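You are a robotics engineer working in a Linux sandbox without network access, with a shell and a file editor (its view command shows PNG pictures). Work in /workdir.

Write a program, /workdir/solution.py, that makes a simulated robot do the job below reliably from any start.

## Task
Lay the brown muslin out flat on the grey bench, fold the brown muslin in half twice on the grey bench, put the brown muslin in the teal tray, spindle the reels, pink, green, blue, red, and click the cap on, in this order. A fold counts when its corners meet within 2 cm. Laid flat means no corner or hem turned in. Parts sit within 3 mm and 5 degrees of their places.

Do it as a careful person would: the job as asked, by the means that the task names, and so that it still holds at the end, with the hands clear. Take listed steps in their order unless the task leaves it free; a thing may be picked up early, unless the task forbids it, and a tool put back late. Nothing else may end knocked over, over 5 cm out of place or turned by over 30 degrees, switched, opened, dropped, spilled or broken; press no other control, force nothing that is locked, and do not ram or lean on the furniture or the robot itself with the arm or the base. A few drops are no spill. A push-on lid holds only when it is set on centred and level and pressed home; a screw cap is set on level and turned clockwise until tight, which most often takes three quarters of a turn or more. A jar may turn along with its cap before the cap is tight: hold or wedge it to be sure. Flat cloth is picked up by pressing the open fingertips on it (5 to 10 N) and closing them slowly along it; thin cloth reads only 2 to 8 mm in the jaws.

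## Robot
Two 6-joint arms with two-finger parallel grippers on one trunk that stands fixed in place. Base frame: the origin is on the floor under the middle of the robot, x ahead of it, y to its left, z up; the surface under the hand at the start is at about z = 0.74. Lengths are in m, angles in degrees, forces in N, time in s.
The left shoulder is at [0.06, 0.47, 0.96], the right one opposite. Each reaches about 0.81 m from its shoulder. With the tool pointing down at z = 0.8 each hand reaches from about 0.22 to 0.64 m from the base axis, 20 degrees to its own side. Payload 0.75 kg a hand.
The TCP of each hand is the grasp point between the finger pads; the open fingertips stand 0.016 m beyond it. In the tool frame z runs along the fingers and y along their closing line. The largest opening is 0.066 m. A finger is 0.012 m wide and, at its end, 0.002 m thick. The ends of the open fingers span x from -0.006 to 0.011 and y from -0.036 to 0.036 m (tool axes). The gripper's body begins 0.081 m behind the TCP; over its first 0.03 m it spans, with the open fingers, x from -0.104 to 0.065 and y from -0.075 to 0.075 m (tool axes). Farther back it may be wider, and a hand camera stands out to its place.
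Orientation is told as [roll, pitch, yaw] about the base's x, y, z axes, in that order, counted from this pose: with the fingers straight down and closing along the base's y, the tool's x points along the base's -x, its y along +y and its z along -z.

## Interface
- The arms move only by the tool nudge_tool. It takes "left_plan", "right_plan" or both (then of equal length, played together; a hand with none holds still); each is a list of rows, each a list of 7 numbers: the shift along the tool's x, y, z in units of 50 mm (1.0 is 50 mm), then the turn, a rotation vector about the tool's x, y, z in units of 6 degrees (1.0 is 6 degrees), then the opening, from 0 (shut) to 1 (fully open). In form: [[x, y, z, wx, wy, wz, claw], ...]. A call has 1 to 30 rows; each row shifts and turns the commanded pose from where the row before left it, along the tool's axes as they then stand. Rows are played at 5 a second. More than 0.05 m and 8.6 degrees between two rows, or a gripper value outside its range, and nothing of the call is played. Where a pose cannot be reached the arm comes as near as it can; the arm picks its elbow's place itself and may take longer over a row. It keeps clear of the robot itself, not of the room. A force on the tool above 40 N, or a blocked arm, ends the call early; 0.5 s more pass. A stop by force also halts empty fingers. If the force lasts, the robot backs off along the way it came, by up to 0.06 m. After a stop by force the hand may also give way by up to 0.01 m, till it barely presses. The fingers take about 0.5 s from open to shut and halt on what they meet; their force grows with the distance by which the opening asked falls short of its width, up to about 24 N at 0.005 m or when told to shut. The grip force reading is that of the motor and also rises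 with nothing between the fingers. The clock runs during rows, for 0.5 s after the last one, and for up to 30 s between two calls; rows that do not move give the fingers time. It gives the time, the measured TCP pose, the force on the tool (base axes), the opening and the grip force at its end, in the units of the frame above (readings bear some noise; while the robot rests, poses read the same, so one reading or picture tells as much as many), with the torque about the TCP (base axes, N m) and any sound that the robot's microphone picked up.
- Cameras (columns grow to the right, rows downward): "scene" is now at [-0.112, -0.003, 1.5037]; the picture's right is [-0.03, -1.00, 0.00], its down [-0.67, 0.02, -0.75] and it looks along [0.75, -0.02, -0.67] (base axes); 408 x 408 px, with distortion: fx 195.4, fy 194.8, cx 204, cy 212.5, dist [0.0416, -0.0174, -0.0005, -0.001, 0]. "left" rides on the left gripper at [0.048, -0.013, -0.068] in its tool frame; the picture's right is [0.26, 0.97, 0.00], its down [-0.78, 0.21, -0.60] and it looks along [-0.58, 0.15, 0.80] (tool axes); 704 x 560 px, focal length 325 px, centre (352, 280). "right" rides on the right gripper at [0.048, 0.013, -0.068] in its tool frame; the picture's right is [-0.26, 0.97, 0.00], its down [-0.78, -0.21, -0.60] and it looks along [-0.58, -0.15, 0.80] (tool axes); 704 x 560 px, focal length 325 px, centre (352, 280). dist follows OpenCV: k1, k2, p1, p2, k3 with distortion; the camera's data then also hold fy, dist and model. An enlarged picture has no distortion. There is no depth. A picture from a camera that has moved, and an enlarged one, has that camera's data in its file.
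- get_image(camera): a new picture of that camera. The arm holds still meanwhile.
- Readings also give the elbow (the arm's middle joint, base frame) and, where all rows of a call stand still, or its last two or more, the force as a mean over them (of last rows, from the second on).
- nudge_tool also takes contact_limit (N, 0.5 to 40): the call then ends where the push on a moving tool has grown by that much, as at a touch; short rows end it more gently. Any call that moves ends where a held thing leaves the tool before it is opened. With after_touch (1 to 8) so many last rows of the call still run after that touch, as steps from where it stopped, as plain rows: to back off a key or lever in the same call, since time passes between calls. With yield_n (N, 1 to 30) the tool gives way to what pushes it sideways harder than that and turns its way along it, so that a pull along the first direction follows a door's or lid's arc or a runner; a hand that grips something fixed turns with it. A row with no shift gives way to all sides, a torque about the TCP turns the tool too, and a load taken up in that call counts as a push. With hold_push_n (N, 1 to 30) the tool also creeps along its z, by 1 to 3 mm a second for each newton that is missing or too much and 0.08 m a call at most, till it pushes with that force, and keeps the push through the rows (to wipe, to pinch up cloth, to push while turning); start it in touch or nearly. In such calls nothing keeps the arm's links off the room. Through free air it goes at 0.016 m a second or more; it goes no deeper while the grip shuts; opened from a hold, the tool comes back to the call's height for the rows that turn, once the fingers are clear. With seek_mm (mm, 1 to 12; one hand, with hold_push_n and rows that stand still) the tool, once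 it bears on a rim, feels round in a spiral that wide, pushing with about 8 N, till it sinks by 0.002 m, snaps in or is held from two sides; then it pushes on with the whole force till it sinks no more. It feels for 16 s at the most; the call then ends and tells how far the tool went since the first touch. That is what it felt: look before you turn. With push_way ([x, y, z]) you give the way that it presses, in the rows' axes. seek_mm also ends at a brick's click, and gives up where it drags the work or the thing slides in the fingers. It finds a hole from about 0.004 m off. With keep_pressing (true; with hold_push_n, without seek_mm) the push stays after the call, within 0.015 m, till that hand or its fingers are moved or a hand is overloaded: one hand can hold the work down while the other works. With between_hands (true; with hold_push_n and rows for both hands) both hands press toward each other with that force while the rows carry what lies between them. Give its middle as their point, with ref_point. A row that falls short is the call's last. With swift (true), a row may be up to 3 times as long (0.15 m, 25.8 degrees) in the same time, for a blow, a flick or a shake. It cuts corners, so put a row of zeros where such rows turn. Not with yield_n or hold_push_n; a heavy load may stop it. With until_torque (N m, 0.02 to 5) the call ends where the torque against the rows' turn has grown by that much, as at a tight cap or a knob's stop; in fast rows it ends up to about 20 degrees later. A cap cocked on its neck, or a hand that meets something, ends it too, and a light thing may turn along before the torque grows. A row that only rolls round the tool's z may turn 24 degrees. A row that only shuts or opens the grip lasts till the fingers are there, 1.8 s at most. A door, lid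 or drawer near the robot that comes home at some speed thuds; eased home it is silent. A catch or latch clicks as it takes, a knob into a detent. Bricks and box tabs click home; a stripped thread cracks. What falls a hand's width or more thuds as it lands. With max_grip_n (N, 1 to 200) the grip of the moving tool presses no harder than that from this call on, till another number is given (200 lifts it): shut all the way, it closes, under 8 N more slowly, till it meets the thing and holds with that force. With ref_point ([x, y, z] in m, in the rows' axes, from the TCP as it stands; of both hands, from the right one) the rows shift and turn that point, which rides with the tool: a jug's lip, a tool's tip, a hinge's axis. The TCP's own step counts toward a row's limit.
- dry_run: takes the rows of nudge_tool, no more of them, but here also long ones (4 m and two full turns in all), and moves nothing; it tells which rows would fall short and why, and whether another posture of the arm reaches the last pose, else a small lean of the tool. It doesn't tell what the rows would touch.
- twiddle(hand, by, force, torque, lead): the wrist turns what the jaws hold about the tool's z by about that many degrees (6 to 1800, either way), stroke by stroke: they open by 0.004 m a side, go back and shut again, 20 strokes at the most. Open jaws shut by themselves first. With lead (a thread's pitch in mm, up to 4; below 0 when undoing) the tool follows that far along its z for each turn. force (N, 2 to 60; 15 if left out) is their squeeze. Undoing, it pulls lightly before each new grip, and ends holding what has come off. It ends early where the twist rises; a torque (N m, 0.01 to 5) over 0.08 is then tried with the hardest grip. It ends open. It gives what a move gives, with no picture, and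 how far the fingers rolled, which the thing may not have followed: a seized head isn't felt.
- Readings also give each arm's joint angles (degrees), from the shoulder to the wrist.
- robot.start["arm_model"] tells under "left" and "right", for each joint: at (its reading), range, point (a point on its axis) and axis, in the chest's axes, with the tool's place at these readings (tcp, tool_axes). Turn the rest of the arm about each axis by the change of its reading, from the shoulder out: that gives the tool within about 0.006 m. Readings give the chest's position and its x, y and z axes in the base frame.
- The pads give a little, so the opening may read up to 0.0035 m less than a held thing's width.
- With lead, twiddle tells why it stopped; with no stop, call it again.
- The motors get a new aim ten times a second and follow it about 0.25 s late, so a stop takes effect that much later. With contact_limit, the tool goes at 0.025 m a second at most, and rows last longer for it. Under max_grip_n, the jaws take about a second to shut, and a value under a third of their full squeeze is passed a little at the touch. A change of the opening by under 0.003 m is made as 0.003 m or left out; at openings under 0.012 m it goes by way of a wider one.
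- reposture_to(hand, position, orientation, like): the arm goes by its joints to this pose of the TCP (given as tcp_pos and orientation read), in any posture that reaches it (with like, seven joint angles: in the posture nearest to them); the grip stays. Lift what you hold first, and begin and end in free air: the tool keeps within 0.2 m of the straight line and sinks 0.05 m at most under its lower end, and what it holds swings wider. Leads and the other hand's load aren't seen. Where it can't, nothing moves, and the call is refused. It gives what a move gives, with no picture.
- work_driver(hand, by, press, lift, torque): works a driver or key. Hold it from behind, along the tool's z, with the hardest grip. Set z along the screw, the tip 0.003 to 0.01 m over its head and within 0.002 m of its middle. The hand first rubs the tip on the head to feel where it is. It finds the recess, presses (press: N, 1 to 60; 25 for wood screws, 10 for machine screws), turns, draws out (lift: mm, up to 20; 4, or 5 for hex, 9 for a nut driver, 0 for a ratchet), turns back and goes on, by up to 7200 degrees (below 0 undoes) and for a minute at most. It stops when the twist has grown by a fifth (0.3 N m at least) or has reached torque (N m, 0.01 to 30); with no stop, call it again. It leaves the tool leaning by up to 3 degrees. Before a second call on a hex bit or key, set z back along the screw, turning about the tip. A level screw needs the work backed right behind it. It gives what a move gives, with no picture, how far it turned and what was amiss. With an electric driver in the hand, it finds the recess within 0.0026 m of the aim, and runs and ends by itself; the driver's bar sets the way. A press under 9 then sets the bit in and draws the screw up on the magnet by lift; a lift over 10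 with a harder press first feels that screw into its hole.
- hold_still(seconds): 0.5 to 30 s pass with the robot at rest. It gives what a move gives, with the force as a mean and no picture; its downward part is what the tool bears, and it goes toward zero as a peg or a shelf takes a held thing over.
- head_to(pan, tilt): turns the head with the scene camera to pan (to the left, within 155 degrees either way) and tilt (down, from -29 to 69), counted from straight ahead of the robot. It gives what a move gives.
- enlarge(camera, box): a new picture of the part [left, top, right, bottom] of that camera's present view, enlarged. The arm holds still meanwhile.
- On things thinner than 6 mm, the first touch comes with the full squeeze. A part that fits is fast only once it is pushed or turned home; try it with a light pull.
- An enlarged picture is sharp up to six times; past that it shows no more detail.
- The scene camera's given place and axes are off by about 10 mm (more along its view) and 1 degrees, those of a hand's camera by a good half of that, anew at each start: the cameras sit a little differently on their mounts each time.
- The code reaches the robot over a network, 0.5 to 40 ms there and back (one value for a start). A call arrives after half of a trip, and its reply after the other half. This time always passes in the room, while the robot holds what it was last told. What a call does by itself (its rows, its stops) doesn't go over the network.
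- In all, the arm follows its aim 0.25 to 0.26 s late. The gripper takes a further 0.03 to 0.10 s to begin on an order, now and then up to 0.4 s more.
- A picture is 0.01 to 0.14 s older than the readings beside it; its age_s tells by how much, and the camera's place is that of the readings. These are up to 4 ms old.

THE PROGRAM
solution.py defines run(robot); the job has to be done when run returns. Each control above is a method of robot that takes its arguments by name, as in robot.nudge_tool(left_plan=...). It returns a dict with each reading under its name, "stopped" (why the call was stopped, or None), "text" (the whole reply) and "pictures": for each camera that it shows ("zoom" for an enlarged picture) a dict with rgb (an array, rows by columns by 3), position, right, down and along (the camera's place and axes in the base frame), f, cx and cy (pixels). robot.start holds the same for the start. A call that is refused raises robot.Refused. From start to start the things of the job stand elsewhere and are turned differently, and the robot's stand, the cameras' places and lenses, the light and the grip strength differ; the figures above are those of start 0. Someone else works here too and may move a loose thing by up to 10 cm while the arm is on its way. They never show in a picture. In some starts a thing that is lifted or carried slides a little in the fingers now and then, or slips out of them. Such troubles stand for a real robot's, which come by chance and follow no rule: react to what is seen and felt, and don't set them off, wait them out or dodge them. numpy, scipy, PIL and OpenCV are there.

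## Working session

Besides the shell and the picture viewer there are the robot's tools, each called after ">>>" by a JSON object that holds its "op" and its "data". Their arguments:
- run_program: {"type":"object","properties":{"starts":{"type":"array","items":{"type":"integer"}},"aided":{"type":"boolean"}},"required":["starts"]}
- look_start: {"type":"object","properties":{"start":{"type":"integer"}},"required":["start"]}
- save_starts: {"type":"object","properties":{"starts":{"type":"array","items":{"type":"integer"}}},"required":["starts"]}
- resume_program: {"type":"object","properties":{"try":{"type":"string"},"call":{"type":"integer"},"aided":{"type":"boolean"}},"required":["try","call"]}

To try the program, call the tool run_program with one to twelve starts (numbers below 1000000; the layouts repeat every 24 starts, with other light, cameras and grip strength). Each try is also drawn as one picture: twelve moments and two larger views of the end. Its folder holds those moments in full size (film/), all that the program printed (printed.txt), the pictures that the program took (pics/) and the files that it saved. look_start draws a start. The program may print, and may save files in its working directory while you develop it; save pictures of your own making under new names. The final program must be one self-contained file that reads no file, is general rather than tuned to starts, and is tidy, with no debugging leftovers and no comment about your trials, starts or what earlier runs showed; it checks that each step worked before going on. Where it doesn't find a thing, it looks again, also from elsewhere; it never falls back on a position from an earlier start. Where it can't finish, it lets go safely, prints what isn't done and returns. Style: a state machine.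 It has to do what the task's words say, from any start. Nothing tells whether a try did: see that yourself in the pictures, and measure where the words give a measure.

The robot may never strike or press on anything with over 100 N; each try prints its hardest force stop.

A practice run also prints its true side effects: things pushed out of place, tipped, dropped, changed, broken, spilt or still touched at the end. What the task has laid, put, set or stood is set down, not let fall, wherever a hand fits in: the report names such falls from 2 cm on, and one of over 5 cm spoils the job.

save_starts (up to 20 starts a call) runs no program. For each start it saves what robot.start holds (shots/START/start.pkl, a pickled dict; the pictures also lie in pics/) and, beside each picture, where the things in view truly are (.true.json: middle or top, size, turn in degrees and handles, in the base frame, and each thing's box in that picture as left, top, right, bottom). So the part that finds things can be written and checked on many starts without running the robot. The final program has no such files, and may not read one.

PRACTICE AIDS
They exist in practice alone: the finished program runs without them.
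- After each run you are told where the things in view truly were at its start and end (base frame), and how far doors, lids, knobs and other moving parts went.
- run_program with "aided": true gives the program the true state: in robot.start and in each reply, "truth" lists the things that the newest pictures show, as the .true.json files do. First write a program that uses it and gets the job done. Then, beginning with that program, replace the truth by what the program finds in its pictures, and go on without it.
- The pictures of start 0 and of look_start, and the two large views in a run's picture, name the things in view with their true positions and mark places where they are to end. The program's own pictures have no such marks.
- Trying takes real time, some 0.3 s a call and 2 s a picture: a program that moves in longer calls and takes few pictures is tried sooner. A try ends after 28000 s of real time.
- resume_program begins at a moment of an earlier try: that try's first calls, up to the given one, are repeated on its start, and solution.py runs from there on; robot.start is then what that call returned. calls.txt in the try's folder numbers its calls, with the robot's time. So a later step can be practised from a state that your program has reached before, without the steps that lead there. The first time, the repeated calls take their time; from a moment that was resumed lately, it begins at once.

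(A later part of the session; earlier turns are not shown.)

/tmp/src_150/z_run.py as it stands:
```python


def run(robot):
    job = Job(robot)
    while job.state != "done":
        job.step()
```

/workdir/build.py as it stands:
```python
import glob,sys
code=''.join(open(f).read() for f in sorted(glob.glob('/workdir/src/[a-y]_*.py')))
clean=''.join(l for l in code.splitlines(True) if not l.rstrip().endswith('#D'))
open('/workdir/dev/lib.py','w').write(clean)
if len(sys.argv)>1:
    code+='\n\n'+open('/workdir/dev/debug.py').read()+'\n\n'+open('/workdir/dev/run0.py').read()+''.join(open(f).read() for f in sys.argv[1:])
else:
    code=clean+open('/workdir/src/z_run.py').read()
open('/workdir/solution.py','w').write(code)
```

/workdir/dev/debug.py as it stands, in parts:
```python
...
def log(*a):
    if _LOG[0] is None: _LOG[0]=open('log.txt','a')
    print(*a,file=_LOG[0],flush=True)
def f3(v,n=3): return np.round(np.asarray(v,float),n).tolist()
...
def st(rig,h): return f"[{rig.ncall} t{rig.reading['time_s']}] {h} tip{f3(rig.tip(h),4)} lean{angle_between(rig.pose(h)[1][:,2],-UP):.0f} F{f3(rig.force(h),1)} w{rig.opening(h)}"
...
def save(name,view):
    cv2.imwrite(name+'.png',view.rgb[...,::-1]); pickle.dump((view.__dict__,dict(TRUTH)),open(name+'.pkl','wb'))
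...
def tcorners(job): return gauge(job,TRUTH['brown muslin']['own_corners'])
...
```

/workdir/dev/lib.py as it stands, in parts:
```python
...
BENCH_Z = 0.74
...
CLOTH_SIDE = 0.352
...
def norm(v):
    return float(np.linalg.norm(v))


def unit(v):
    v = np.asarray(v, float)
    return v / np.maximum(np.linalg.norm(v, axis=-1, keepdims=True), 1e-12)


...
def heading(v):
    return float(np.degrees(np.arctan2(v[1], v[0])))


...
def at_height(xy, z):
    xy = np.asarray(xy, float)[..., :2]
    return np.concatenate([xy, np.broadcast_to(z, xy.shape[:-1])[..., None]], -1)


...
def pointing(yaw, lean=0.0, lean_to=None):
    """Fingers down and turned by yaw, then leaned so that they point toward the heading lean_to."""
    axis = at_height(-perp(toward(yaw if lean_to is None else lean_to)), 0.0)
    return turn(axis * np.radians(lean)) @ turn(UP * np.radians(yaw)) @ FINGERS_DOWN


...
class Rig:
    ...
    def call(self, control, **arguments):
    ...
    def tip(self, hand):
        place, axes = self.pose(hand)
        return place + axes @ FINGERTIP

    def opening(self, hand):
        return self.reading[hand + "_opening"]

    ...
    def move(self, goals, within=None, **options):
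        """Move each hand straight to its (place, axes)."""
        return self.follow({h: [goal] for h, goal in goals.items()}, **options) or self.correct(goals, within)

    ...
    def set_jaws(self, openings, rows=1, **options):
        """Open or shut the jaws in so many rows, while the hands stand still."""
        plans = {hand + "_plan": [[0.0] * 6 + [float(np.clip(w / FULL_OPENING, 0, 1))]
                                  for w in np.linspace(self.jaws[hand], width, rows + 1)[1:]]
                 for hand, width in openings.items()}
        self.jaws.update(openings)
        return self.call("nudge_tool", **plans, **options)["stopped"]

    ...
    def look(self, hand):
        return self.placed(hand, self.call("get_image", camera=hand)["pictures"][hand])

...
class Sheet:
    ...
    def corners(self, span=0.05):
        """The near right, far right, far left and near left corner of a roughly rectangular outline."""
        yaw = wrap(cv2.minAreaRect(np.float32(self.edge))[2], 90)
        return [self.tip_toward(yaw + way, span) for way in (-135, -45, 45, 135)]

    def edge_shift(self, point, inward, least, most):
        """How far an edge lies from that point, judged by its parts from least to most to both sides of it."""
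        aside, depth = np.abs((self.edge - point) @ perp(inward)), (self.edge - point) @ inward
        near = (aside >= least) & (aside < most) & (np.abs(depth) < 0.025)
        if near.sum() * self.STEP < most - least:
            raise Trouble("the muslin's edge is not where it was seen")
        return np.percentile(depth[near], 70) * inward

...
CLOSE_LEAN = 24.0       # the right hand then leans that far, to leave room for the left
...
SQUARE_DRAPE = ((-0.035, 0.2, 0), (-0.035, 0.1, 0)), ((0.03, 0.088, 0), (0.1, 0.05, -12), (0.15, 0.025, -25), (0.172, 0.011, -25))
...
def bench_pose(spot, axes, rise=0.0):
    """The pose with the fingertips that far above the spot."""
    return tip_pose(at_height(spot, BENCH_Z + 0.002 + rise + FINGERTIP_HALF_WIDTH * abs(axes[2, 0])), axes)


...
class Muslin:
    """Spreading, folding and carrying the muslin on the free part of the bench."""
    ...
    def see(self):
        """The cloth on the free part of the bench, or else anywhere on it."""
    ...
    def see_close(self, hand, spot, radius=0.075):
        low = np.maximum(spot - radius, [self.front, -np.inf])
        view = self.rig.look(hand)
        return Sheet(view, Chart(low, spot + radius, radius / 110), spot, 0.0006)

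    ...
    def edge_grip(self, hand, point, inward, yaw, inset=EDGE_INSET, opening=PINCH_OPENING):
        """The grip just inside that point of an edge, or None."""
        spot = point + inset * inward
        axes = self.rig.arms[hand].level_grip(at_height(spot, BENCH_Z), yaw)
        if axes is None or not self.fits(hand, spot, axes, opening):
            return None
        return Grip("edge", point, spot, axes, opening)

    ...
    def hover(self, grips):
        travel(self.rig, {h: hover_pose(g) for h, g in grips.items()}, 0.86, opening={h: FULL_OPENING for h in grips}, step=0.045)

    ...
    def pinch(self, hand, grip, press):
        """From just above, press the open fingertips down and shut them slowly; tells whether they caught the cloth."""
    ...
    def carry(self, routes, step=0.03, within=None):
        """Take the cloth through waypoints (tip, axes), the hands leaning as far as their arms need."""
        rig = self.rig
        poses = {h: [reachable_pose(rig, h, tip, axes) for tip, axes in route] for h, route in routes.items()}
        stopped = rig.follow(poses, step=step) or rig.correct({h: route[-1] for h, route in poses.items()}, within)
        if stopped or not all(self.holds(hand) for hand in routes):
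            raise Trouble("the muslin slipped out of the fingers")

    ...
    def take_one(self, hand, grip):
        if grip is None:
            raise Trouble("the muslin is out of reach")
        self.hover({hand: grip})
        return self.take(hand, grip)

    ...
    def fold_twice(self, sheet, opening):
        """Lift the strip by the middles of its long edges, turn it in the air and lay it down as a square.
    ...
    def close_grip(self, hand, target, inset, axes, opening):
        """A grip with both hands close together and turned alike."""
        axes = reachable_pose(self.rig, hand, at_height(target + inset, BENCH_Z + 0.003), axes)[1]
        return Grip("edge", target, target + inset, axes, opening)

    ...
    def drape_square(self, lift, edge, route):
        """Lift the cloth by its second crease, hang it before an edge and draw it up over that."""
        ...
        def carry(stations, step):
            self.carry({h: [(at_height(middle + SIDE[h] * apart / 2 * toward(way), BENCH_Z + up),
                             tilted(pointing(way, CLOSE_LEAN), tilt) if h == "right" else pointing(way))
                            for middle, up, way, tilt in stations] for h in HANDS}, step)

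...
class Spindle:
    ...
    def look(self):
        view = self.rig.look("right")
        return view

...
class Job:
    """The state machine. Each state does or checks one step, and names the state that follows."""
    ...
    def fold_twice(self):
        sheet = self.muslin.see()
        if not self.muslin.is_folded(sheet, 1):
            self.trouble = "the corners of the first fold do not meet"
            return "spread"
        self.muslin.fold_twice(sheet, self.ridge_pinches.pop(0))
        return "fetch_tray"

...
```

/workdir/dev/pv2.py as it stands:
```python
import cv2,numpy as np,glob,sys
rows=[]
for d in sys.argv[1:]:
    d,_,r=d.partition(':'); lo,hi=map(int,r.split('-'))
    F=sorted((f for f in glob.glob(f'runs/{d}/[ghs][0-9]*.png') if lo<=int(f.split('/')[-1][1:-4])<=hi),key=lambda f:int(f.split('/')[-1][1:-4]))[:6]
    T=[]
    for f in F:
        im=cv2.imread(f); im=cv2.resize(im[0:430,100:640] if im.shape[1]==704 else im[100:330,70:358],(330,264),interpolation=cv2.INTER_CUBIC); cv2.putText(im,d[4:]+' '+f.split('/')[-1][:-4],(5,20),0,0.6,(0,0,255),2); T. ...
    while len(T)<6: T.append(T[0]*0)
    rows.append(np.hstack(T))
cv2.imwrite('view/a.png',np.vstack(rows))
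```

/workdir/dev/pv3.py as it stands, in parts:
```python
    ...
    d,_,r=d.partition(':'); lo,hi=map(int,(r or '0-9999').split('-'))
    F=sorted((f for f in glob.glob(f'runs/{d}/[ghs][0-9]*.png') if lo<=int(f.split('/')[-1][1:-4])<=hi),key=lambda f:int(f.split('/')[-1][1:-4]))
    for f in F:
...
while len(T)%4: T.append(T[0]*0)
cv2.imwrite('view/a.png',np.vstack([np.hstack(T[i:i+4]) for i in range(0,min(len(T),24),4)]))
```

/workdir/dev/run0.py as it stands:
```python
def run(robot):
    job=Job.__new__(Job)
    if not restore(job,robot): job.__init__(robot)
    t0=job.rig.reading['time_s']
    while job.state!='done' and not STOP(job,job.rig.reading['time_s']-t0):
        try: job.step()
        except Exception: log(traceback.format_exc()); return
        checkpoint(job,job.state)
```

```bash
cd /workdir; python - <<'EOF'
import cv2,numpy as np,glob
rows=[]
for d,lo,hi in (('145_start1',685,704),('145_start17',218,238),('145_start5',272,293),('145_start8',650,673),('145_start2',360,381),('145_start0',320,340)):
    F=sorted((f for f in glob.glob(f'runs/{d}/[ghs][0-9]*.png') if lo<=int(f.split('/')[-1][1:-4])<=hi),key=lambda f:int(f.split('/')[-1][1:-4]))[-6:]
    T=[]
    for f in F:
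        im=cv2.imread(f); im=cv2.resize(im[40:400,130:600] if im.shape[1]==704 else im[130:320,80:328],(330,252),interpolation=cv2.INTER_CUBIC); cv2.putText(im,d[9:]+' '+f.split('/')[-1][:-4],(5,20),0,0.6,(0,0,255),2); T.append(im)
    while len(T)<6: T.insert(0,T[0]*0)
    rows.append(np.hstack(T))
cv2.imwrite('view/a.png',np.vstack(rows))
EOF
```

```text
(no output)
```

View /workdir/view/a.png

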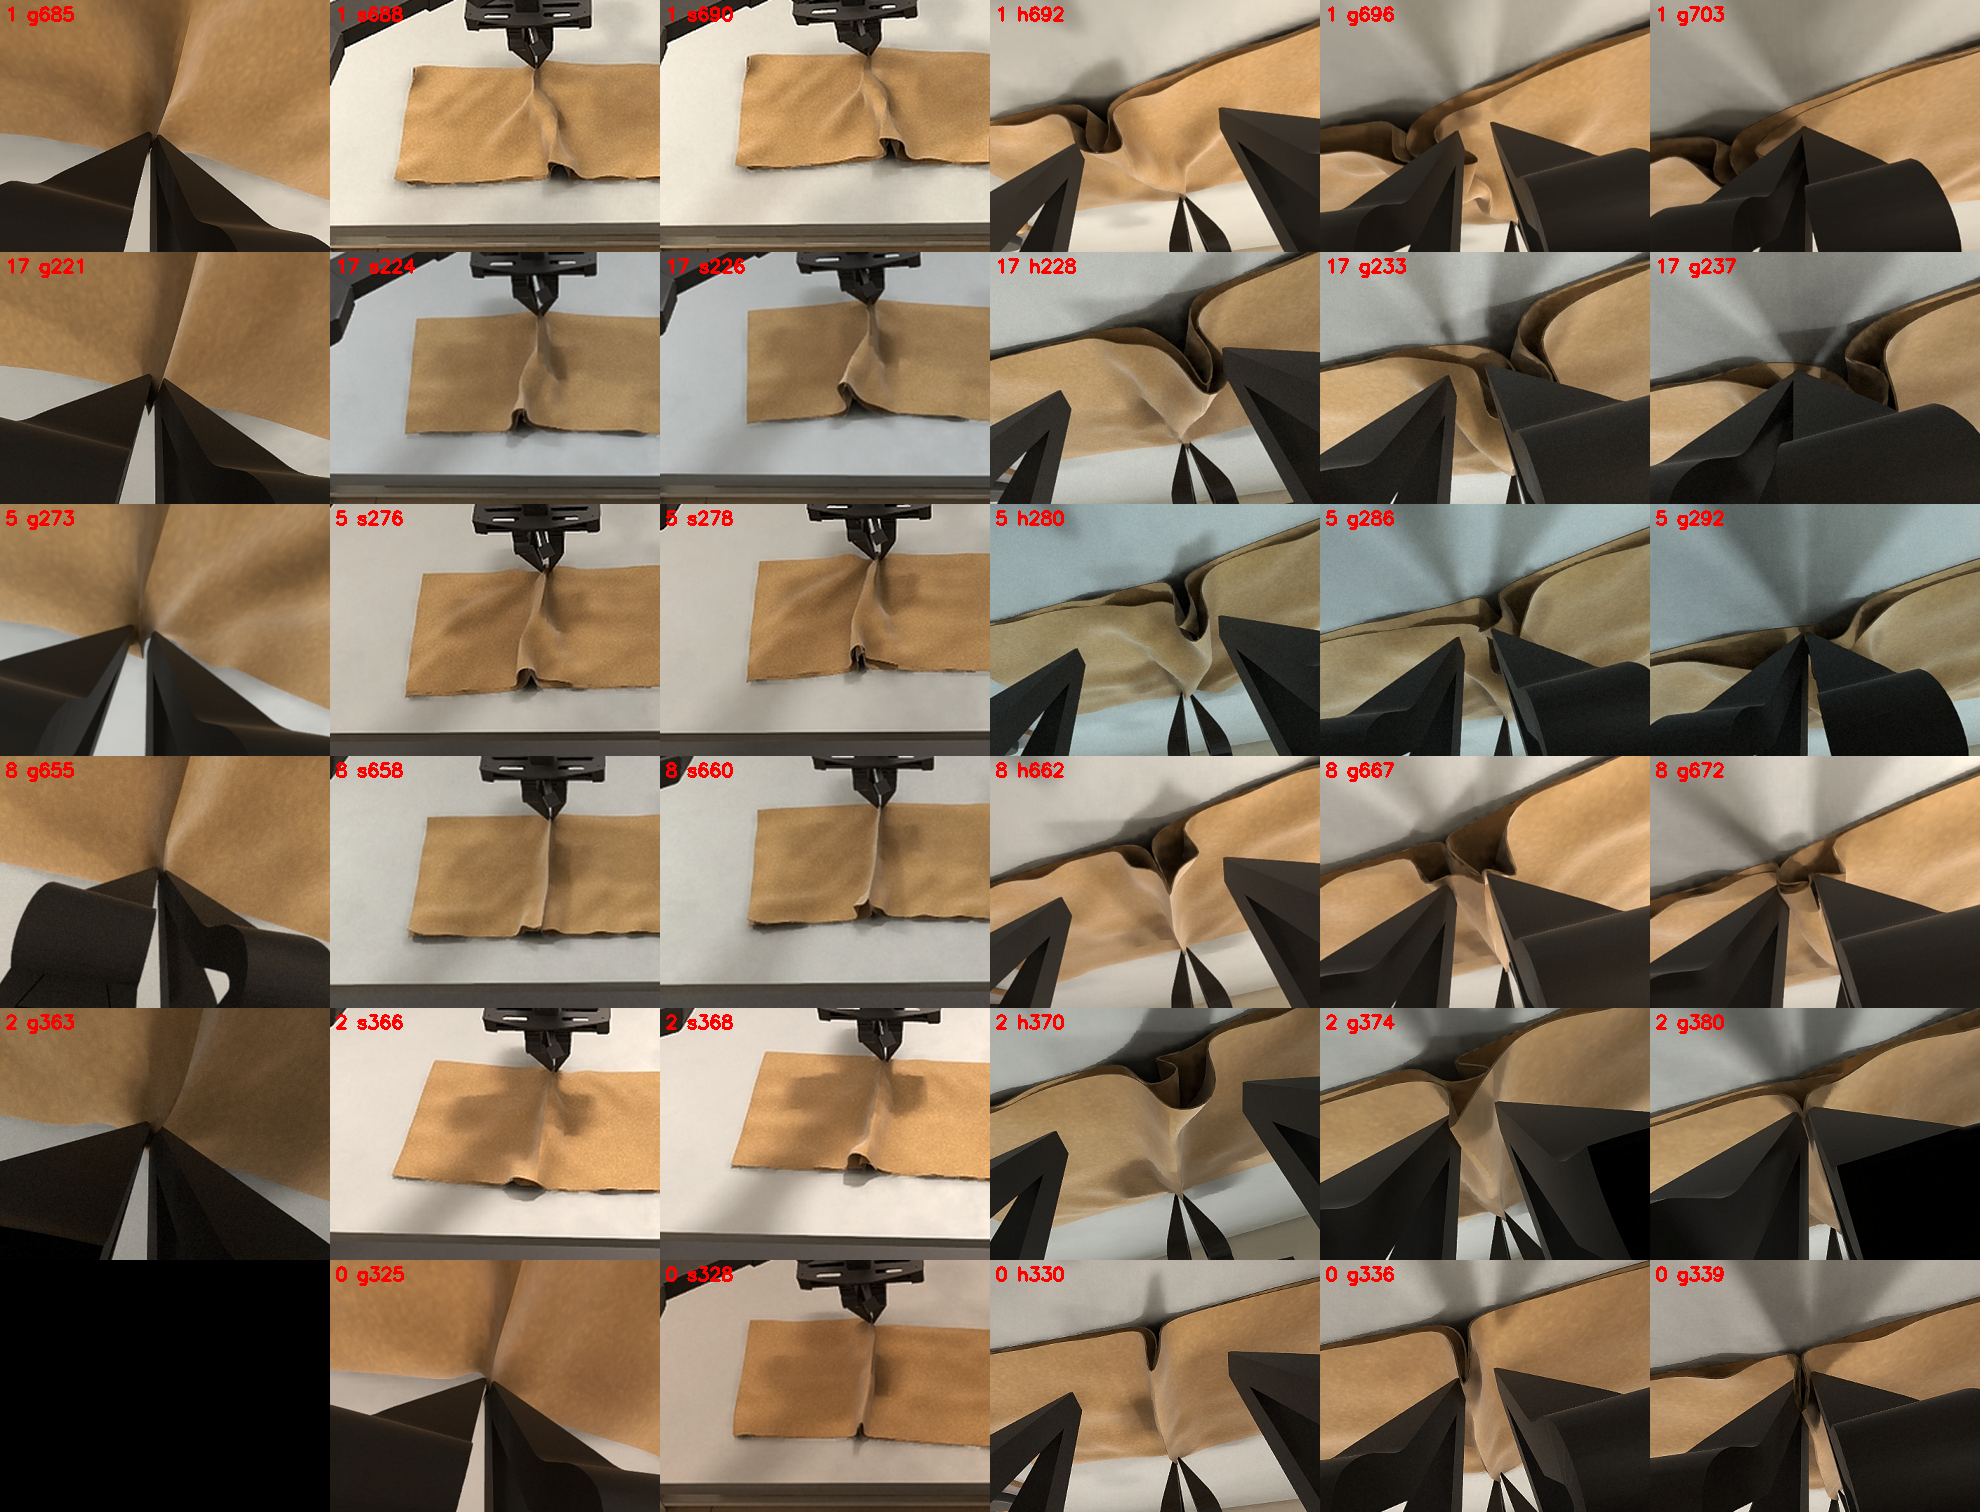

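```bash
cd /workdir; python - <<'EOF'
import glob,re,numpy as np
for f in sorted(glob.glob('runs/1[45][0-9]_start*/log.txt')+glob.glob('runs/160*/log.txt')):
    if f[5:8] not in ('145','155'): continue
    L=open(f).read().splitlines()
    for i,l in enumerate(L):
        if l.startswith('   folded 1'):
            tr=L[i-1]; s=L[i-2]
            if 'true' not in tr: continue
            c=np.array(eval(tr[tr.index('['):tr.index(']]')+2]))
            V=np.array([[float(a),float(b)] for a,b in re.findall(r'\(([-\d.]+),([-\d.]+) a',s)])
            pr=[x for x in L[i:i+8] if x.startswith('  pressed')]; sh=[x for x in L[i:i+8] if x.startswith('  shut')]
            pl=[x for x in L[i:i+14] if x.startswith('  pleat')]
            if not pr or not pl: continue
            p=np.array(eval(re.search(r'tip(\[[^]]*\])',pr[-1]).group(1)))[:2]
            R=c[c[:,1]<c[:,1].mean()]; Lf=c[c[:,1]>c[:,1].mean()]
            u=(Lf.mean(0)-R.mean(0))[:2]; u/=np.linalg.norm(u)
            far=(V[1]+V[2])/2
            res=[x[:60] for x in L[i:i+60] if x.startswith(('   laid','TROUBLE'))][:1]
            print(f[5:16],'off true %5.1f'%(1000*(p-c[:,:2].mean(0))@u),'vs far %5.1f'%(1000*(p-far)@u),'depth %5.1f'%(1000*(far-p)[0]),'farlen %.0f'%(1000*np.linalg.norm(V[1]-V[2])),'w',sh[0].split()[-1],pl[0][7:40],res)
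EOF
```

```text
145_start0/ off true  -0.2 vs far   0.1 depth  19.0 farlen 352 w w0.0016  0.048 ['   laid [-1.0, -4.0, -3.0] [-1.0, 1.0, -1.0] [2.0, -4.0, 0.0']
145_start1/ off true   3.2 vs far   1.0 depth  18.9 farlen 349 w w0.0023  0.051 ['   laid [3.0, -2.0, -4.0] [10.0, -4.0, 0.0] [2.0, 3.0, -3.0]']
145_start1/ off true   1.2 vs far   1.2 depth  19.5 farlen 340 w w0.0016  0.034 ['TROUBLE fold_twice the muslin slipped out of the fingers']
145_start12 off true  -2.0 vs far  -1.5 depth  20.2 farlen 344 w w0.0018  0.054 ['   laid [-3.0, -7.0, 3.0] [-1.0, -3.0, 2.0] [5.0, -7.0, -4.0']
145_start14 off true   2.3 vs far   0.3 depth  19.7 farlen 349 w w0.0025  0.052 ['   laid [-6.0, -1.0, 1.0] [-3.0, 3.0, 0.0] [7.0, -4.0, 2.0] ']
145_start17 off true  -1.1 vs far  -1.1 depth  17.6 farlen 352 w w0.0031  0.045 ['TROUBLE fold_twice the fingers did not catch all layers']
145_start17 off true  -1.9 vs far  -0.9 depth  19.8 farlen 345 w w0.0031  0.053 ['   laid [3.0, -2.0, 5.0] [-1.0, -2.0, 1.0] [4.0, -2.0, -2.0]']
145_start2/ off true   1.0 vs far  -0.3 depth  16.2 farlen 348 w w0.0019  0.01 ['TROUBLE fold_twice the fingers did not catch all layers']
145_start5/ off true   3.8 vs far   1.3 depth  17.3 farlen 353 w w0.0076  0.037 ['TROUBLE fold_twice the fingers did not catch all layers']
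145_start8/ off true  -0.5 vs far  -0.8 depth  19.5 farlen 348 w w0.0019  0.037 ['   laid [-29.0, 210.0, -65.0] [16.0, -12.0, 0.0] [-36.0, 168']
145_start9/ off true  -0.2 vs far  -0.7 depth  21.2 farlen 349 w w0.0024  0.052 ['   laid [-5.0, -7.0, 1.0] [14.0, -9.0, 7.0] [-5.0, 3.0, 0.0]']
155_start10 off true   0.4 vs far   0.1 depth  19.1 farlen 349 w w0.0022  0.042 0.002 [16.0, -0.0] ['   laid [-7.0, 4.0, 1.0] [-5.0, 12.0, 1.0] [-8.0, 3.0, 6.0] ']
155_start13 off true  -2.8 vs far  -0.3 depth  18.8 farlen 351 w w0.002  0.042 -0.001 [18.0, 0.0] ['TROUBLE fold_twice the fingers did not catch all layers']
155_start13 off true  -0.7 vs far   0.2 depth   8.9 farlen 351 w w0.0016  0.032 0.003 [14.0, 2.0] ['TROUBLE fold_twice the fingers did not catch all layers']
155_start16 off true  -1.7 vs far  -0.7 depth  12.4 farlen 348 w w0.0022  0.042 0.001 [15.0, -1.0] ['TROUBLE fold_twice the fingers did not catch all layers']
155_start18 off true  -3.9 vs far   0.8 depth  16.1 farlen 352 w w0.0016  0.042 0.003 [18.0, 0.0] ['TROUBLE fold_twice the fingers did not catch all layers']
155_start19 off true   0.5 vs far   0.0 depth  15.3 farlen 352 w w0.0023  0.042 0.002 [17.0, -1.0] ['TROUBLE fold_twice the fingers did not catch all layers']
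155_start19 off true   0.2 vs far  -0.8 depth  18.9 farlen 343 w w0.0021  0.032 0.007 [11.0, -1.0] ['   laid [4.0, 7.0, 0.0] [3.0, 12.0, 0.0] [15.0, -7.0, 5.0] l']
155_start20 off true  -1.2 vs far   0.5 depth  21.2 farlen 347 w w0.0018  0.042 0.001 [14.0, -1.0] ['   laid [-49.0, 52.0, -3.0] [-32.0, 41.0, 0.0] [-19.0, 18.0,']
155_start23 off true   0.9 vs far   0.1 depth  17.6 farlen 348 w w0.002  0.042 -0.003 [19.0, -0.0] ['TROUBLE fold_twice the fingers did not catch all layers']
155_start6/ off true   0.6 vs far   0.1 depth  14.2 farlen 351 w w0.0021  0.042 0.0 [18.0, -1.0] ['TROUBLE fold_twice the fingers did not catch all layers']
155_start6/ off true   1.5 vs far  -0.0 depth  15.8 farlen 341 w w0.0016  0.032 0.004 [15.0, 0.0] ['TROUBLE fold_twice the fingers did not catch all layers']
155_start6/ off true  -3.5 vs far   1.2 depth  11.9 farlen 352 w w0.0016  0.038 0.011 [17.0, -2.0] ['TROUBLE fold_twice the fingers did not catch all layers']
155_start7/ off true  -2.8 vs far  -0.3 depth  19.8 farlen 345 w w0.0021  0.042 0.004 [13.0, 1.0] ['   laid [-1.0, -6.0, 13.0] [4.0, -2.0, 0.0] [-4.0, -3.0, 8.0']
```

```bash
cd /workdir; cat > dev/t58.py <<'EOF'
def STOP(job,t): return job.state!='fold_twice' or t>5
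def _pop():
    L=open('/workdir/dev/queue.txt').read().splitlines(); open('/workdir/dev/queue.txt','w').write('\n'.join(L[1:])); return eval('dict('+L[0]+')')
def pk(rig,tag):
    save(f'g{rig.ncall:03d}', rig.look("right")); rig.call('get_image',camera='scene'); c=tcorners(rig)
    log('>>',tag,'pleat',f3(1000*(CLOTH_SIDE-norm((c[0]-c[2])[:2])),0),f3(1000*(CLOTH_SIDE-norm((c[1]-c[3])[:2])),0),st(rig,'right'))
def f2(self,sheet,o=None):
    V=_pop(); log(V); rig=self.rig; self.square_middle=min(self.right+0.088,0.03)
    near_right, far_right, far_left, near_left = (tip.corner for tip in sheet.corners())
    crease, hems = (far_left + far_right) / 2, (near_left + near_right) / 2
    along = unit(crease - hems)
    left = self.take_one("left", self.edge_grip("left", crease, -along, heading(along), 0.009, V['left']))
    right = self.close_grip("right", hems, V['inset'] * along, pointing(heading(along), CLOSE_LEAN), V['w'])
    self.carry({"left": [(at_height(left.spot, BENCH_Z + 0.008), left.axes)]})
    self.hover({"right": right})
    spot = right.spot + self.see_close("right", right.spot).edge_shift(hems, along, 0.0, 0.03)
    self.pinch('right',right._replace(spot=spot),4.0)
    rig.move({'right':bench_pose(spot,right.axes,0.006)},step=0.01)
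    pk(rig,'seeded')
    rig.set_jaws({'right':0.03},rows=2)
    rig.move({'right':bench_pose(spot+0.02*along,right.axes,0.045)},opening={'right':0.05})
    pk(rig,'released')
    for pull in V['pulls']:
        self.carry({"left": [(at_height(left.spot+pull*along, BENCH_Z + 0.008), left.axes)]},0.02)
        pk(rig,pull)
Muslin.fold_twice=f2
def ft(self):
    self.muslin.fold_twice(self.muslin.see()); return 'fetch_tray'
Job.fold_twice=ft
EOF
cat > dev/queue.txt <<'EOF'
left=0.036,w=0.03,inset=0.013,pulls=(0.025,0.045)
left=0.042,w=0.03,inset=0.013,pulls=(0.025,0.045)
EOF
python build.py dev/t58.py
```

```text
(no output)
```

>>> {"op": "resume_program", "data": {"try": "146_start12", "call": 341, "aided": true}}

```text
start 12: the program ran to its end; ended at 577 s after 39 calls; force stops 0; side effects: ck tray was pushed out of place; ck muslin is still touched; picture: runs/161_start12/film.png
truly, at the start (base frame, m): brown muslin middle [0.494, 0.033, 0.765], its own corners [[0.455, 0.028, 0.743], [0.511, -0.055, 0.751], [0.499, 0.109, 0.772], [0.479, 0.162, 0.741]], 17% lying open; grey bench top [0.63, 0.085, 0.74], turned -90.0 degrees; tray top [0.469, 0.299, 0.745], turned -88.0 degrees; pink lace reel middle [0.295, -0.105, 0.756], turned 167.0 degrees; green lace reel middle [0.37, -0.334, 0.756], turned 179.0 degrees; blue lace reel middle [0.344, -0.193, 0.76], turned -66.0 degrees; red lace reel middle [0.32, -0.268, 0.76], turned -90.0 degrees; wooden end cap middle [0.37, -0.09, 0.749], turned -159.0 degrees; small project board middle [0.42, -0.22, 0.744], turned -90.0 degrees; reel spindle middle [0.51, -0.195, 0.805], turned -90.0 degrees; teal tray middle [0.469, 0.299, 0.755], turned -88.0 degrees
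truly, at the end (base frame, m): brown muslin middle [0.406, 0.105, 0.744], its own corners [[0.323, -0.05, 0.746], [0.33, -0.044, 0.744], [0.308, 0.243, 0.747], [0.315, 0.261, 0.741]], 45% lying open; grey bench top [0.63, 0.085, 0.74], turned -90.0 degrees; pink lace reel middle [0.295, -0.105, 0.756], turned 167.0 degrees; red lace reel middle [0.32, -0.268, 0.76], turned -90.0 degrees; wooden end cap middle [0.37, -0.09, 0.749], turned -159.0 degrees; reel spindle middle [0.51, -0.195, 0.805], turned -90.0 degrees; small project board middle [0.42, -0.22, 0.744], turned -90.0 degrees
```

>>> {"op": "resume_program", "data": {"try": "146_start12", "call": 341, "aided": true}}

```text
start 12: the program ran to its end; ended at 583 s after 38 calls; force stops 0; side effects: ck tray was pushed out of place; ck muslin is still touched; picture: runs/162_start12/film.png
truly, at the start (base frame, m): brown muslin middle [0.494, 0.033, 0.765], its own corners [[0.455, 0.028, 0.743], [0.511, -0.055, 0.751], [0.499, 0.109, 0.772], [0.479, 0.162, 0.741]], 17% lying open; grey bench top [0.63, 0.085, 0.74], turned -90.0 degrees; tray top [0.469, 0.299, 0.745], turned -88.0 degrees; pink lace reel middle [0.295, -0.105, 0.756], turned 167.0 degrees; green lace reel middle [0.37, -0.334, 0.756], turned 179.0 degrees; blue lace reel middle [0.344, -0.193, 0.76], turned -66.0 degrees; red lace reel middle [0.32, -0.268, 0.76], turned -90.0 degrees; wooden end cap middle [0.37, -0.09, 0.749], turned -159.0 degrees; small project board middle [0.42, -0.22, 0.744], turned -90.0 degrees; reel spindle middle [0.51, -0.195, 0.805], turned -90.0 degrees; teal tray middle [0.469, 0.299, 0.755], turned -88.0 degrees
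truly, at the end (base frame, m): brown muslin middle [0.407, 0.103, 0.743], its own corners [[0.331, -0.056, 0.748], [0.343, -0.057, 0.741], [0.309, 0.249, 0.747], [0.307, 0.254, 0.741]], 45% lying open; grey bench top [0.63, 0.085, 0.74], turned -90.0 degrees; pink lace reel middle [0.295, -0.105, 0.756], turned 167.0 degrees; red lace reel middle [0.32, -0.268, 0.76], turned -90.0 degrees; wooden end cap middle [0.37, -0.09, 0.749], turned -159.0 degrees; reel spindle middle [0.51, -0.195, 0.805], turned -90.0 degrees; small project board middle [0.42, -0.22, 0.744], turned -90.0 degrees
```

```bash
cd /workdir; cat runs/16[12]_start12/log.txt | cut -c1-200; python dev/pv2.py 161_start12:353-999 162_start12:353-999
```

```text
restore /workdir/runs/146_start12/ck_0341_fold_twice.pkl 0.0002
s342 share 0.51 (0.282,-0.072 a96 c1.7 b4.6) (0.448,-0.068 a103 c1.8 b2.4) (0.463,0.280 a85 c1.1 b0.0) (0.284,0.281 a95 c0.8 b0.0)
     true [[0.285, -0.071, 0.748], [0.298, -0.073, 0.741], [0.283, 0.278, 0.748], [0.285, 0.283, 0.741]] open 0.5 top 0.756
{'left': 0.036, 'w': 0.03, 'inset': 0.013, 'pulls': (0.025, 0.045)}
  pressed edge [0.444, 0.106] yaw 1 [351 t552.9] left tip[0.446, 0.1056, 0.7446] lean0 F[1.6, -2.4, 12.5] w0.036
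  shut [353 t556.5] left tip[0.4433, 0.1048, 0.7633] lean0 F[-0.5, -0.2, -2.0] w0.0019
  pressed edge [0.297, 0.105] yaw 1 [364 t567.3] right tip[0.298, 0.1045, 0.7475] lean25 F[1.6, 2.7, 9.7] w0.0296
  shut [366 t571.6] right tip[0.2994, 0.1027, 0.7695] lean25 F[2.0, 8.5, -1.7] w0.0018
>> seeded pleat 32.0 22.0 [370 t572.8] right tip[0.2982, 0.1065, 0.7662] lean26 F[-1.6, -4.2, 1.8] w0.0018
>> released pleat 32.0 22.0 [374 t574.7] right tip[0.3176, 0.1053, 0.7867] lean25 F[-1.5, -7.8, 0.6] w0.0498
>> 0.025 pleat 45.0 34.0 [377 t575.9] right tip[0.3178, 0.1053, 0.787] lean25 F[-2.3, -6.7, 0.8] w0.0498
>> 0.045 pleat 59.0 47.0 [380 t577.2] right tip[0.3178, 0.1054, 0.7869] lean25 F[-1.7, -7.0, 1.1] w0.0498
== checkpoint 380 fetch_tray 577.2
restore /workdir/runs/146_start12/ck_0341_fold_twice.pkl 0.0002
s342 share 0.51 (0.282,-0.072 a96 c1.7 b4.6) (0.448,-0.068 a103 c1.8 b2.4) (0.463,0.280 a85 c1.1 b0.0) (0.284,0.281 a95 c0.8 b0.0)
     true [[0.285, -0.071, 0.748], [0.298, -0.073, 0.741], [0.283, 0.278, 0.748], [0.285, 0.283, 0.741]] open 0.5 top 0.756
{'left': 0.042, 'w': 0.03, 'inset': 0.013, 'pulls': (0.025, 0.045)}
  pressed edge [0.444, 0.106] yaw 1 [350 t552.1] left tip[0.4453, 0.1055, 0.7443] lean0 F[-0.8, -0.4, 9.5] w0.0418
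  shut [352 t561.0] left tip[0.4466, 0.1057, 0.7624] lean1 F[1.0, -1.6, -2.9] w0.0018
  pressed edge [0.297, 0.105] yaw 1 [362 t571.6] right tip[0.2962, 0.1051, 0.7475] lean25 F[1.2, -0.9, 8.0] w0.0293
  shut [364 t575.0] right tip[0.2967, 0.1031, 0.7656] lean25 F[1.7, 5.3, -3.4] w0.0
>> seeded pleat 17.0 10.0 [369 t578.3] right tip[0.2979, 0.1083, 0.7604] lean26 F[-1.9, -4.1, 0.4] w0.0659
>> released pleat 17.0 10.0 [373 t580.5] right tip[0.3179, 0.1027, 0.7813] lean25 F[-0.5, -0.3, -0.9] w0.0502
>> 0.025 pleat 36.0 27.0 [376 t581.8] right tip[0.3179, 0.1029, 0.7817] lean25 F[0.1, -0.2, -0.5] w0.0502
>> 0.045 pleat 46.0 39.0 [379 t583.0] right tip[0.3181, 0.1029, 0.7821] lean25 F[-0.8, -1.2, -0.8] w0.0502
== checkpoint 379 fetch_tray 583.0
```

View /workdir/view/a.png

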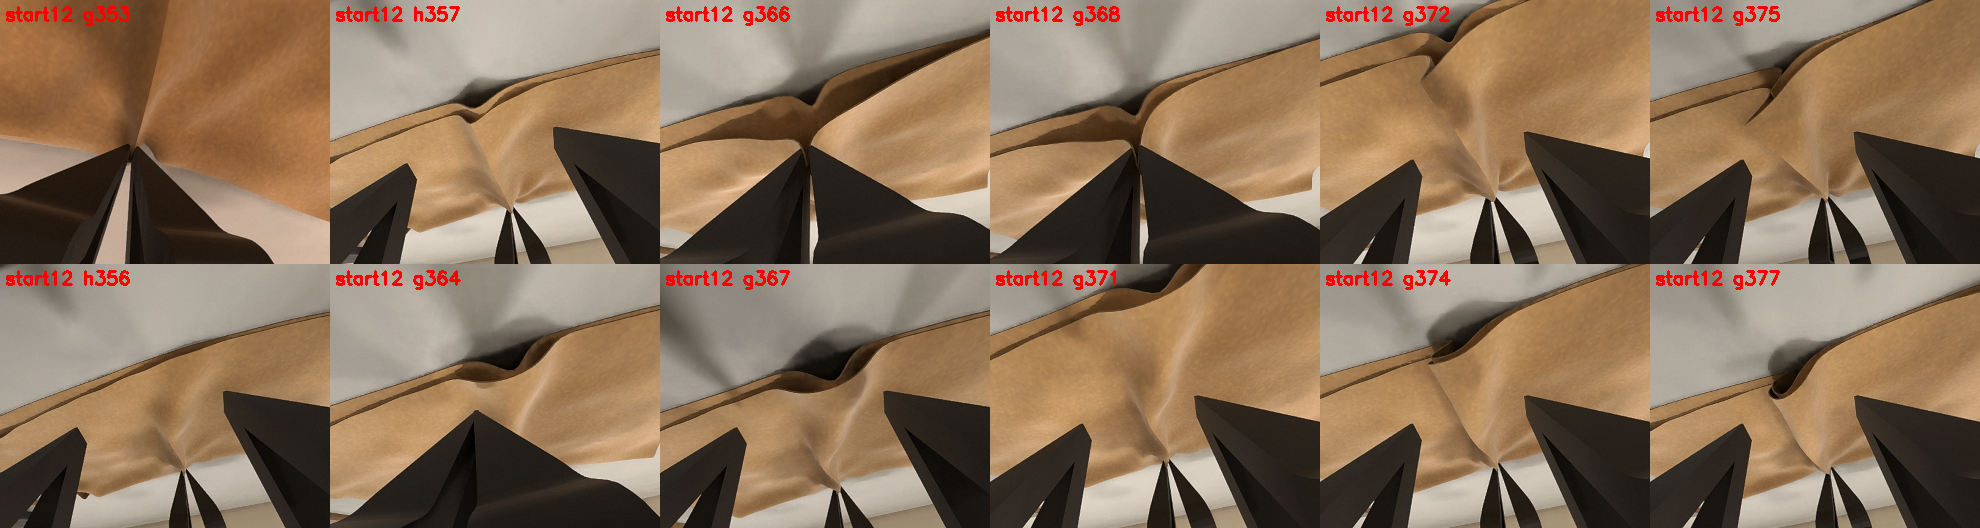

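```bash
cd /workdir; cat > dev/t59.py <<'EOF'
def STOP(job,t): return job.state!='fold_twice' or t>5
def _pop():
    L=open('/workdir/dev/queue.txt').read().splitlines(); open('/workdir/dev/queue.txt','w').write('\n'.join(L[1:])); return eval('dict('+L[0]+')')
def pk(rig,tag):
    save(f'g{rig.ncall:03d}', rig.look("right")); rig.call('get_image',camera='scene'); c=tcorners(rig); t=rig.tip('right')
    log('>>',tag,'pleat',f3(1000*(CLOTH_SIDE-norm((c[0]-c[2])[:2])),0),f3(1000*(CLOTH_SIDE-norm((c[1]-c[3])[:2])),0),f3((c[:,1]-t[1])*1000,0),st(rig,'right'))
def f2(self,sheet,o=None):
    V=_pop(); log(V); rig=self.rig; self.square_middle=min(self.right+0.088,0.03)
    near_right, far_right, far_left, near_left = (tip.corner for tip in sheet.corners())
    crease, hems = (far_left + far_right) / 2, (near_left + near_right) / 2
    along = unit(crease - hems)
    left = self.take_one("left", self.edge_grip("left", crease, -along, heading(along), 0.009, V['left']))
    right = self.close_grip("right", hems, V['inset'] * along, pointing(heading(along), CLOSE_LEAN), V['w'])
    self.carry({"left": [(at_height(left.spot, BENCH_Z + 0.008), left.axes)]})
    self.hover({"right": right})
    spot = right.spot + self.see_close("right", right.spot).edge_shift(hems, along, 0.0, 0.03)
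    self.pinch('right',right._replace(spot=spot),5.0)
    log(st(rig,'right'))
    if V.get('pull'):
        spot=spot+V['pull']*along
        rig.move({'right':bench_pose(spot,right.axes,0.012),'left':bench_pose(left.spot+V['pull']*along,left.axes,0.008)},step=0.02)
        pk(rig,'pulled')
    rig.set_jaws({'right':V['narrow']},rows=1)
    rig.move({'right':bench_pose(spot,right.axes,0.003)},within=0.0015,step=0.006)
    pk(rig,'down')
    rig.set_jaws({'right':0.0})
    pk(rig,'shut')
    if V.get('go') and rig.opening('right')>0.0023:
        self.drape_square(((0.0, 0.11), (0.0, 0.2)), np.array([self.front, self.square_middle]), SQUARE_DRAPE)
Muslin.fold_twice=f2
def ft(self):
    self.muslin.fold_twice(self.muslin.see()); return 'fetch_tray'
Job.fold_twice=ft
EOF
cat > dev/queue.txt <<'EOF'
left=0.042,w=0.048,inset=0.016,narrow=0.016,go=1
EOF
python build.py dev/t59.py
```

```text
(no output)
```

>>> {"op": "resume_program", "data": {"try": "146_start12", "call": 341, "aided": true}}

```text
start 12: the program ran to its end; ended at 600 s after 42 calls; force stops 0; side effects: ck tray was pushed out of place; picture: runs/163_start12/film.png
truly, at the start (base frame, m): brown muslin middle [0.494, 0.033, 0.765], its own corners [[0.455, 0.028, 0.743], [0.511, -0.055, 0.751], [0.499, 0.109, 0.772], [0.479, 0.162, 0.741]], 17% lying open; grey bench top [0.63, 0.085, 0.74], turned -90.0 degrees; tray top [0.469, 0.299, 0.745], turned -88.0 degrees; pink lace reel middle [0.295, -0.105, 0.756], turned 167.0 degrees; green lace reel middle [0.37, -0.334, 0.756], turned 179.0 degrees; blue lace reel middle [0.344, -0.193, 0.76], turned -66.0 degrees; red lace reel middle [0.32, -0.268, 0.76], turned -90.0 degrees; wooden end cap middle [0.37, -0.09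, 0.749], turned -159.0 degrees; small project board middle [0.42, -0.22, 0.744], turned -90.0 degrees; reel spindle middle [0.51, -0.195, 0.805], turned -90.0 degrees; teal tray middle [0.469, 0.299, 0.755], turned -88.0 degrees
truly, at the end (base frame, m): brown muslin middle [0.324, 0.03, 0.744], its own corners [[0.235, -0.045, 0.741], [0.249, -0.051, 0.742], [0.269, -0.076, 0.741], [0.238, -0.054, 0.742]], 27% lying open; grey bench top [0.63, 0.085, 0.74], turned -90.0 degrees; tray top [0.367, 0.623, 0.745], turned -90.0 degrees; pink lace reel middle [0.295, -0.105, 0.756], turned 167.0 degrees; green lace reel middle [0.37, -0.334, 0.756], turned 179.0 degrees; blue lace reel middle [0.344, -0.193, 0.76], turned -66.0 degrees; red lace reel middle [0.32, -0.268, 0.76], turned -90.0 degrees; wooden end cap middle [0.37, -0.09, 0.749], turned -159.0 degrees; teal tray middle [0.367, 0.623, 0.755], turned -90.0 degrees; small project board middle [0.42, -0.22, 0.744], turned -90.0 degrees; reel spindle middle [0.51, -0.195, 0.805], turned -90.0 degrees; yellow t-shirt middle [0.593, 0.6, 0.772], its own corners (two of the hem, then the upper outer ends) [[0.514, 0.595, 0.741], [0.586, 0.603, 0.741], [0.642, 0.501, 0.741], [0.538, 0.676, 0.741]], the middle of its top edge [0.677, 0.577, 0.745], 20% lying open
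```

```bash
cd /workdir; cat runs/163_start12/log.txt | cut -c1-200; python dev/pv2.py 163_start12:354-999
```

```text
restore /workdir/runs/146_start12/ck_0341_fold_twice.pkl 0.0002
s342 share 0.51 (0.282,-0.072 a96 c1.7 b4.6) (0.448,-0.068 a103 c1.8 b2.4) (0.463,0.280 a85 c1.1 b0.0) (0.284,0.281 a95 c0.8 b0.0)
     true [[0.285, -0.071, 0.748], [0.298, -0.073, 0.741], [0.283, 0.278, 0.748], [0.285, 0.283, 0.741]] open 0.5 top 0.756
{'left': 0.042, 'w': 0.048, 'inset': 0.016, 'narrow': 0.016, 'go': 1}
  pressed edge [0.444, 0.106] yaw 1 [349 t551.2] left tip[0.4445, 0.1065, 0.7448] lean0 F[-0.1, -0.6, 8.8] w0.0418
  shut [351 t555.8] left tip[0.4422, 0.1062, 0.7644] lean0 F[0.1, -0.5, -2.2] w0.0018
  pressed edge [0.3, 0.105] yaw 1 [361 t566.2] right tip[0.2978, 0.1045, 0.7476] lean25 F[1.6, 3.7, 8.8] w0.047
  shut [363 t569.6] right tip[0.3013, 0.1024, 0.7678] lean25 F[1.6, 4.9, -3.0] w0.0082
[364 t569.6] right tip[0.3013, 0.1024, 0.7678] lean25 F[1.6, 4.9, -3.0] w0.0082
>> down pleat 49.0 31.0 [-161.0, -163.0, 142.0, 158.0] [370 t573.9] right tip[0.2995, 0.1055, 0.7478] lean25 F[-1.7, -6.9, 1.4] w0.0162
>> shut pleat 68.0 38.0 [-161.0, -158.0, 122.0, 156.0] [373 t579.5] right tip[0.3012, 0.1057, 0.7476] lean26 F[0.2, 3.3, 4.2] w0.0032
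   lifted [31.0, -10.0, -31.0] [36.0, -4.0, -21.0] [21.0, -1.0, -29.0] low [0.268, 0.109] [0.268, 0.109] [0.268, 0.109] top 0.955
  lifted w 0.0018 0.003 [0.139, 0.001, -0.0]
   laid [-34.0, 31.0, 0.0] [-20.0, 25.0, 1.0] [-31.0, 22.0, 1.0] low [0.267, -0.077] [0.267, -0.077] [0.267, -0.077] top 0.765
== checkpoint 383 fetch_tray 599.9
```

View /workdir/view/a.png

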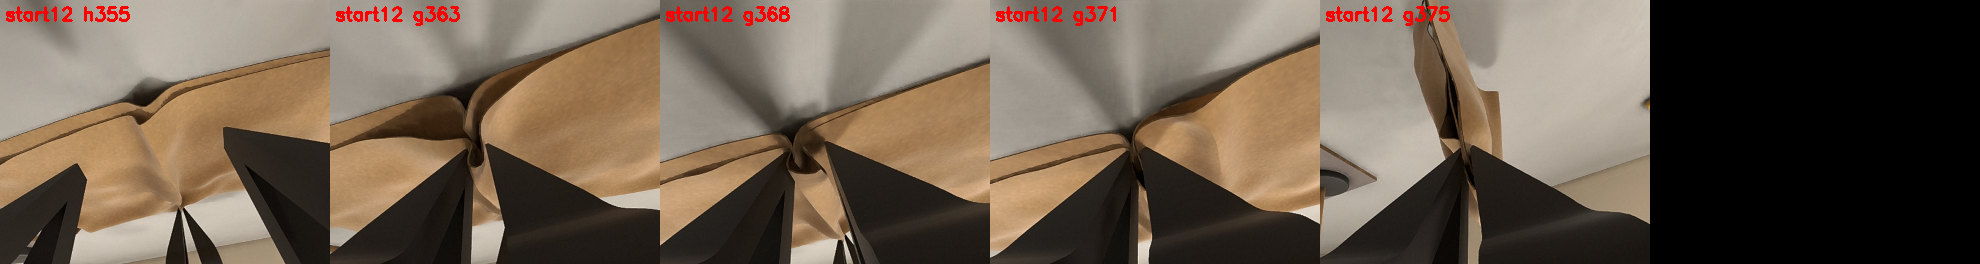

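```bash
cd /workdir; python - <<'EOF'
import glob,re,numpy as np,cv2
T=[];out=[]
for f in sorted(glob.glob('runs/145_start*/log.txt')):
    L=open(f).read().splitlines()
    for i,l in enumerate(L):
        if l.startswith('   folded 1'):
            tr=L[i-1]; s=L[i-2]
            if 'true' not in tr: continue
            c=np.array(eval(tr[tr.index('['):tr.index(']]')+2]))
            pr=[x for x in L[i:i+8] if x.startswith('  pressed')]; sh=[x for x in L[i:i+8] if x.startswith('  shut')]
            pl=[x for x in L[i:i+14] if x.startswith('  pleat')]
            if not pr or not pl: continue
            p=np.array(eval(re.search(r'tip(\[[^]]*\])',pr[-1]).group(1)))
            n=int(s.split()[0][1:]); d=f[:-8]
            h=sorted(x for x in glob.glob(d+'/h*.png') if n<int(x.split('/')[-1][1:-4])<n+8)[0]
            g=sorted(x for x in glob.glob(d+'/g*.png') if n<int(x.split('/')[-1][1:-4])<n+16)[0]
            v=float(pl[0].split()[1])
            print(f[5:16],v,'from hems %.0f'%(1000*(p[0]-c[:,0].mean())),'z',p[2],re.search(r'F\[[^]]*\]',pr[-1]).group(0),'top',tr.split()[-1],len(pr))
            ims=[cv2.resize(cv2.imread(d+f'/s{n:03d}.png')[130:330,60:380],(400,250)),cv2.resize(cv2.imread(h)[60:400,100:640],(300,250)),cv2.resize(cv2.imread(g)[60:400,100:640],(300,250))]
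            im=np.hstack(ims); cv2.putText(im,f[14:16]+' '+str(v),(5,20),0,0.7,(0,0,255),2); out.append((v,im))
out.sort(key=lambda x:-x[0]); T=[x[1] for x in out]
while len(T)<12: T.append(T[0]*0)
cv2.imwrite('view/a.png',np.hstack([np.vstack(T[:6]),np.vstack(T[6:12])]))
EOF
```

```text
145_start0/ 0.048 from hems 160 z 0.7441 F[-0.1, -0.5, 9.5] top 0.75 1
145_start1/ 0.051 from hems 160 z 0.7431 F[0.8, -1.4, 12.9] top 0.751 1
145_start1/ 0.034 from hems 157 z 0.7433 F[5.1, -5.1, 11.7] top 0.76 1
145_start12 0.054 from hems 159 z 0.7444 F[0.0, 0.5, 11.6] top 0.754 1
145_start14 0.052 from hems 158 z 0.7438 F[3.0, -3.7, 10.5] top 0.751 1
145_start17 0.045 from hems 162 z 0.7433 F[3.0, -3.5, 8.7] top 0.747 1
145_start17 0.053 from hems 159 z 0.7433 F[2.3, -2.6, 10.4] top 0.755 1
145_start2/ 0.01 from hems 162 z 0.7435 F[1.0, -0.4, 11.9] top 0.75 1
145_start5/ 0.037 from hems 160 z 0.7444 F[1.1, -1.7, 7.8] top 0.749 1
145_start8/ 0.037 from hems 159 z 0.7451 F[0.2, -0.7, 10.9] top 0.756 1
145_start9/ 0.052 from hems 157 z 0.7434 F[1.3, -2.7, 10.0] top 0.752 1
```

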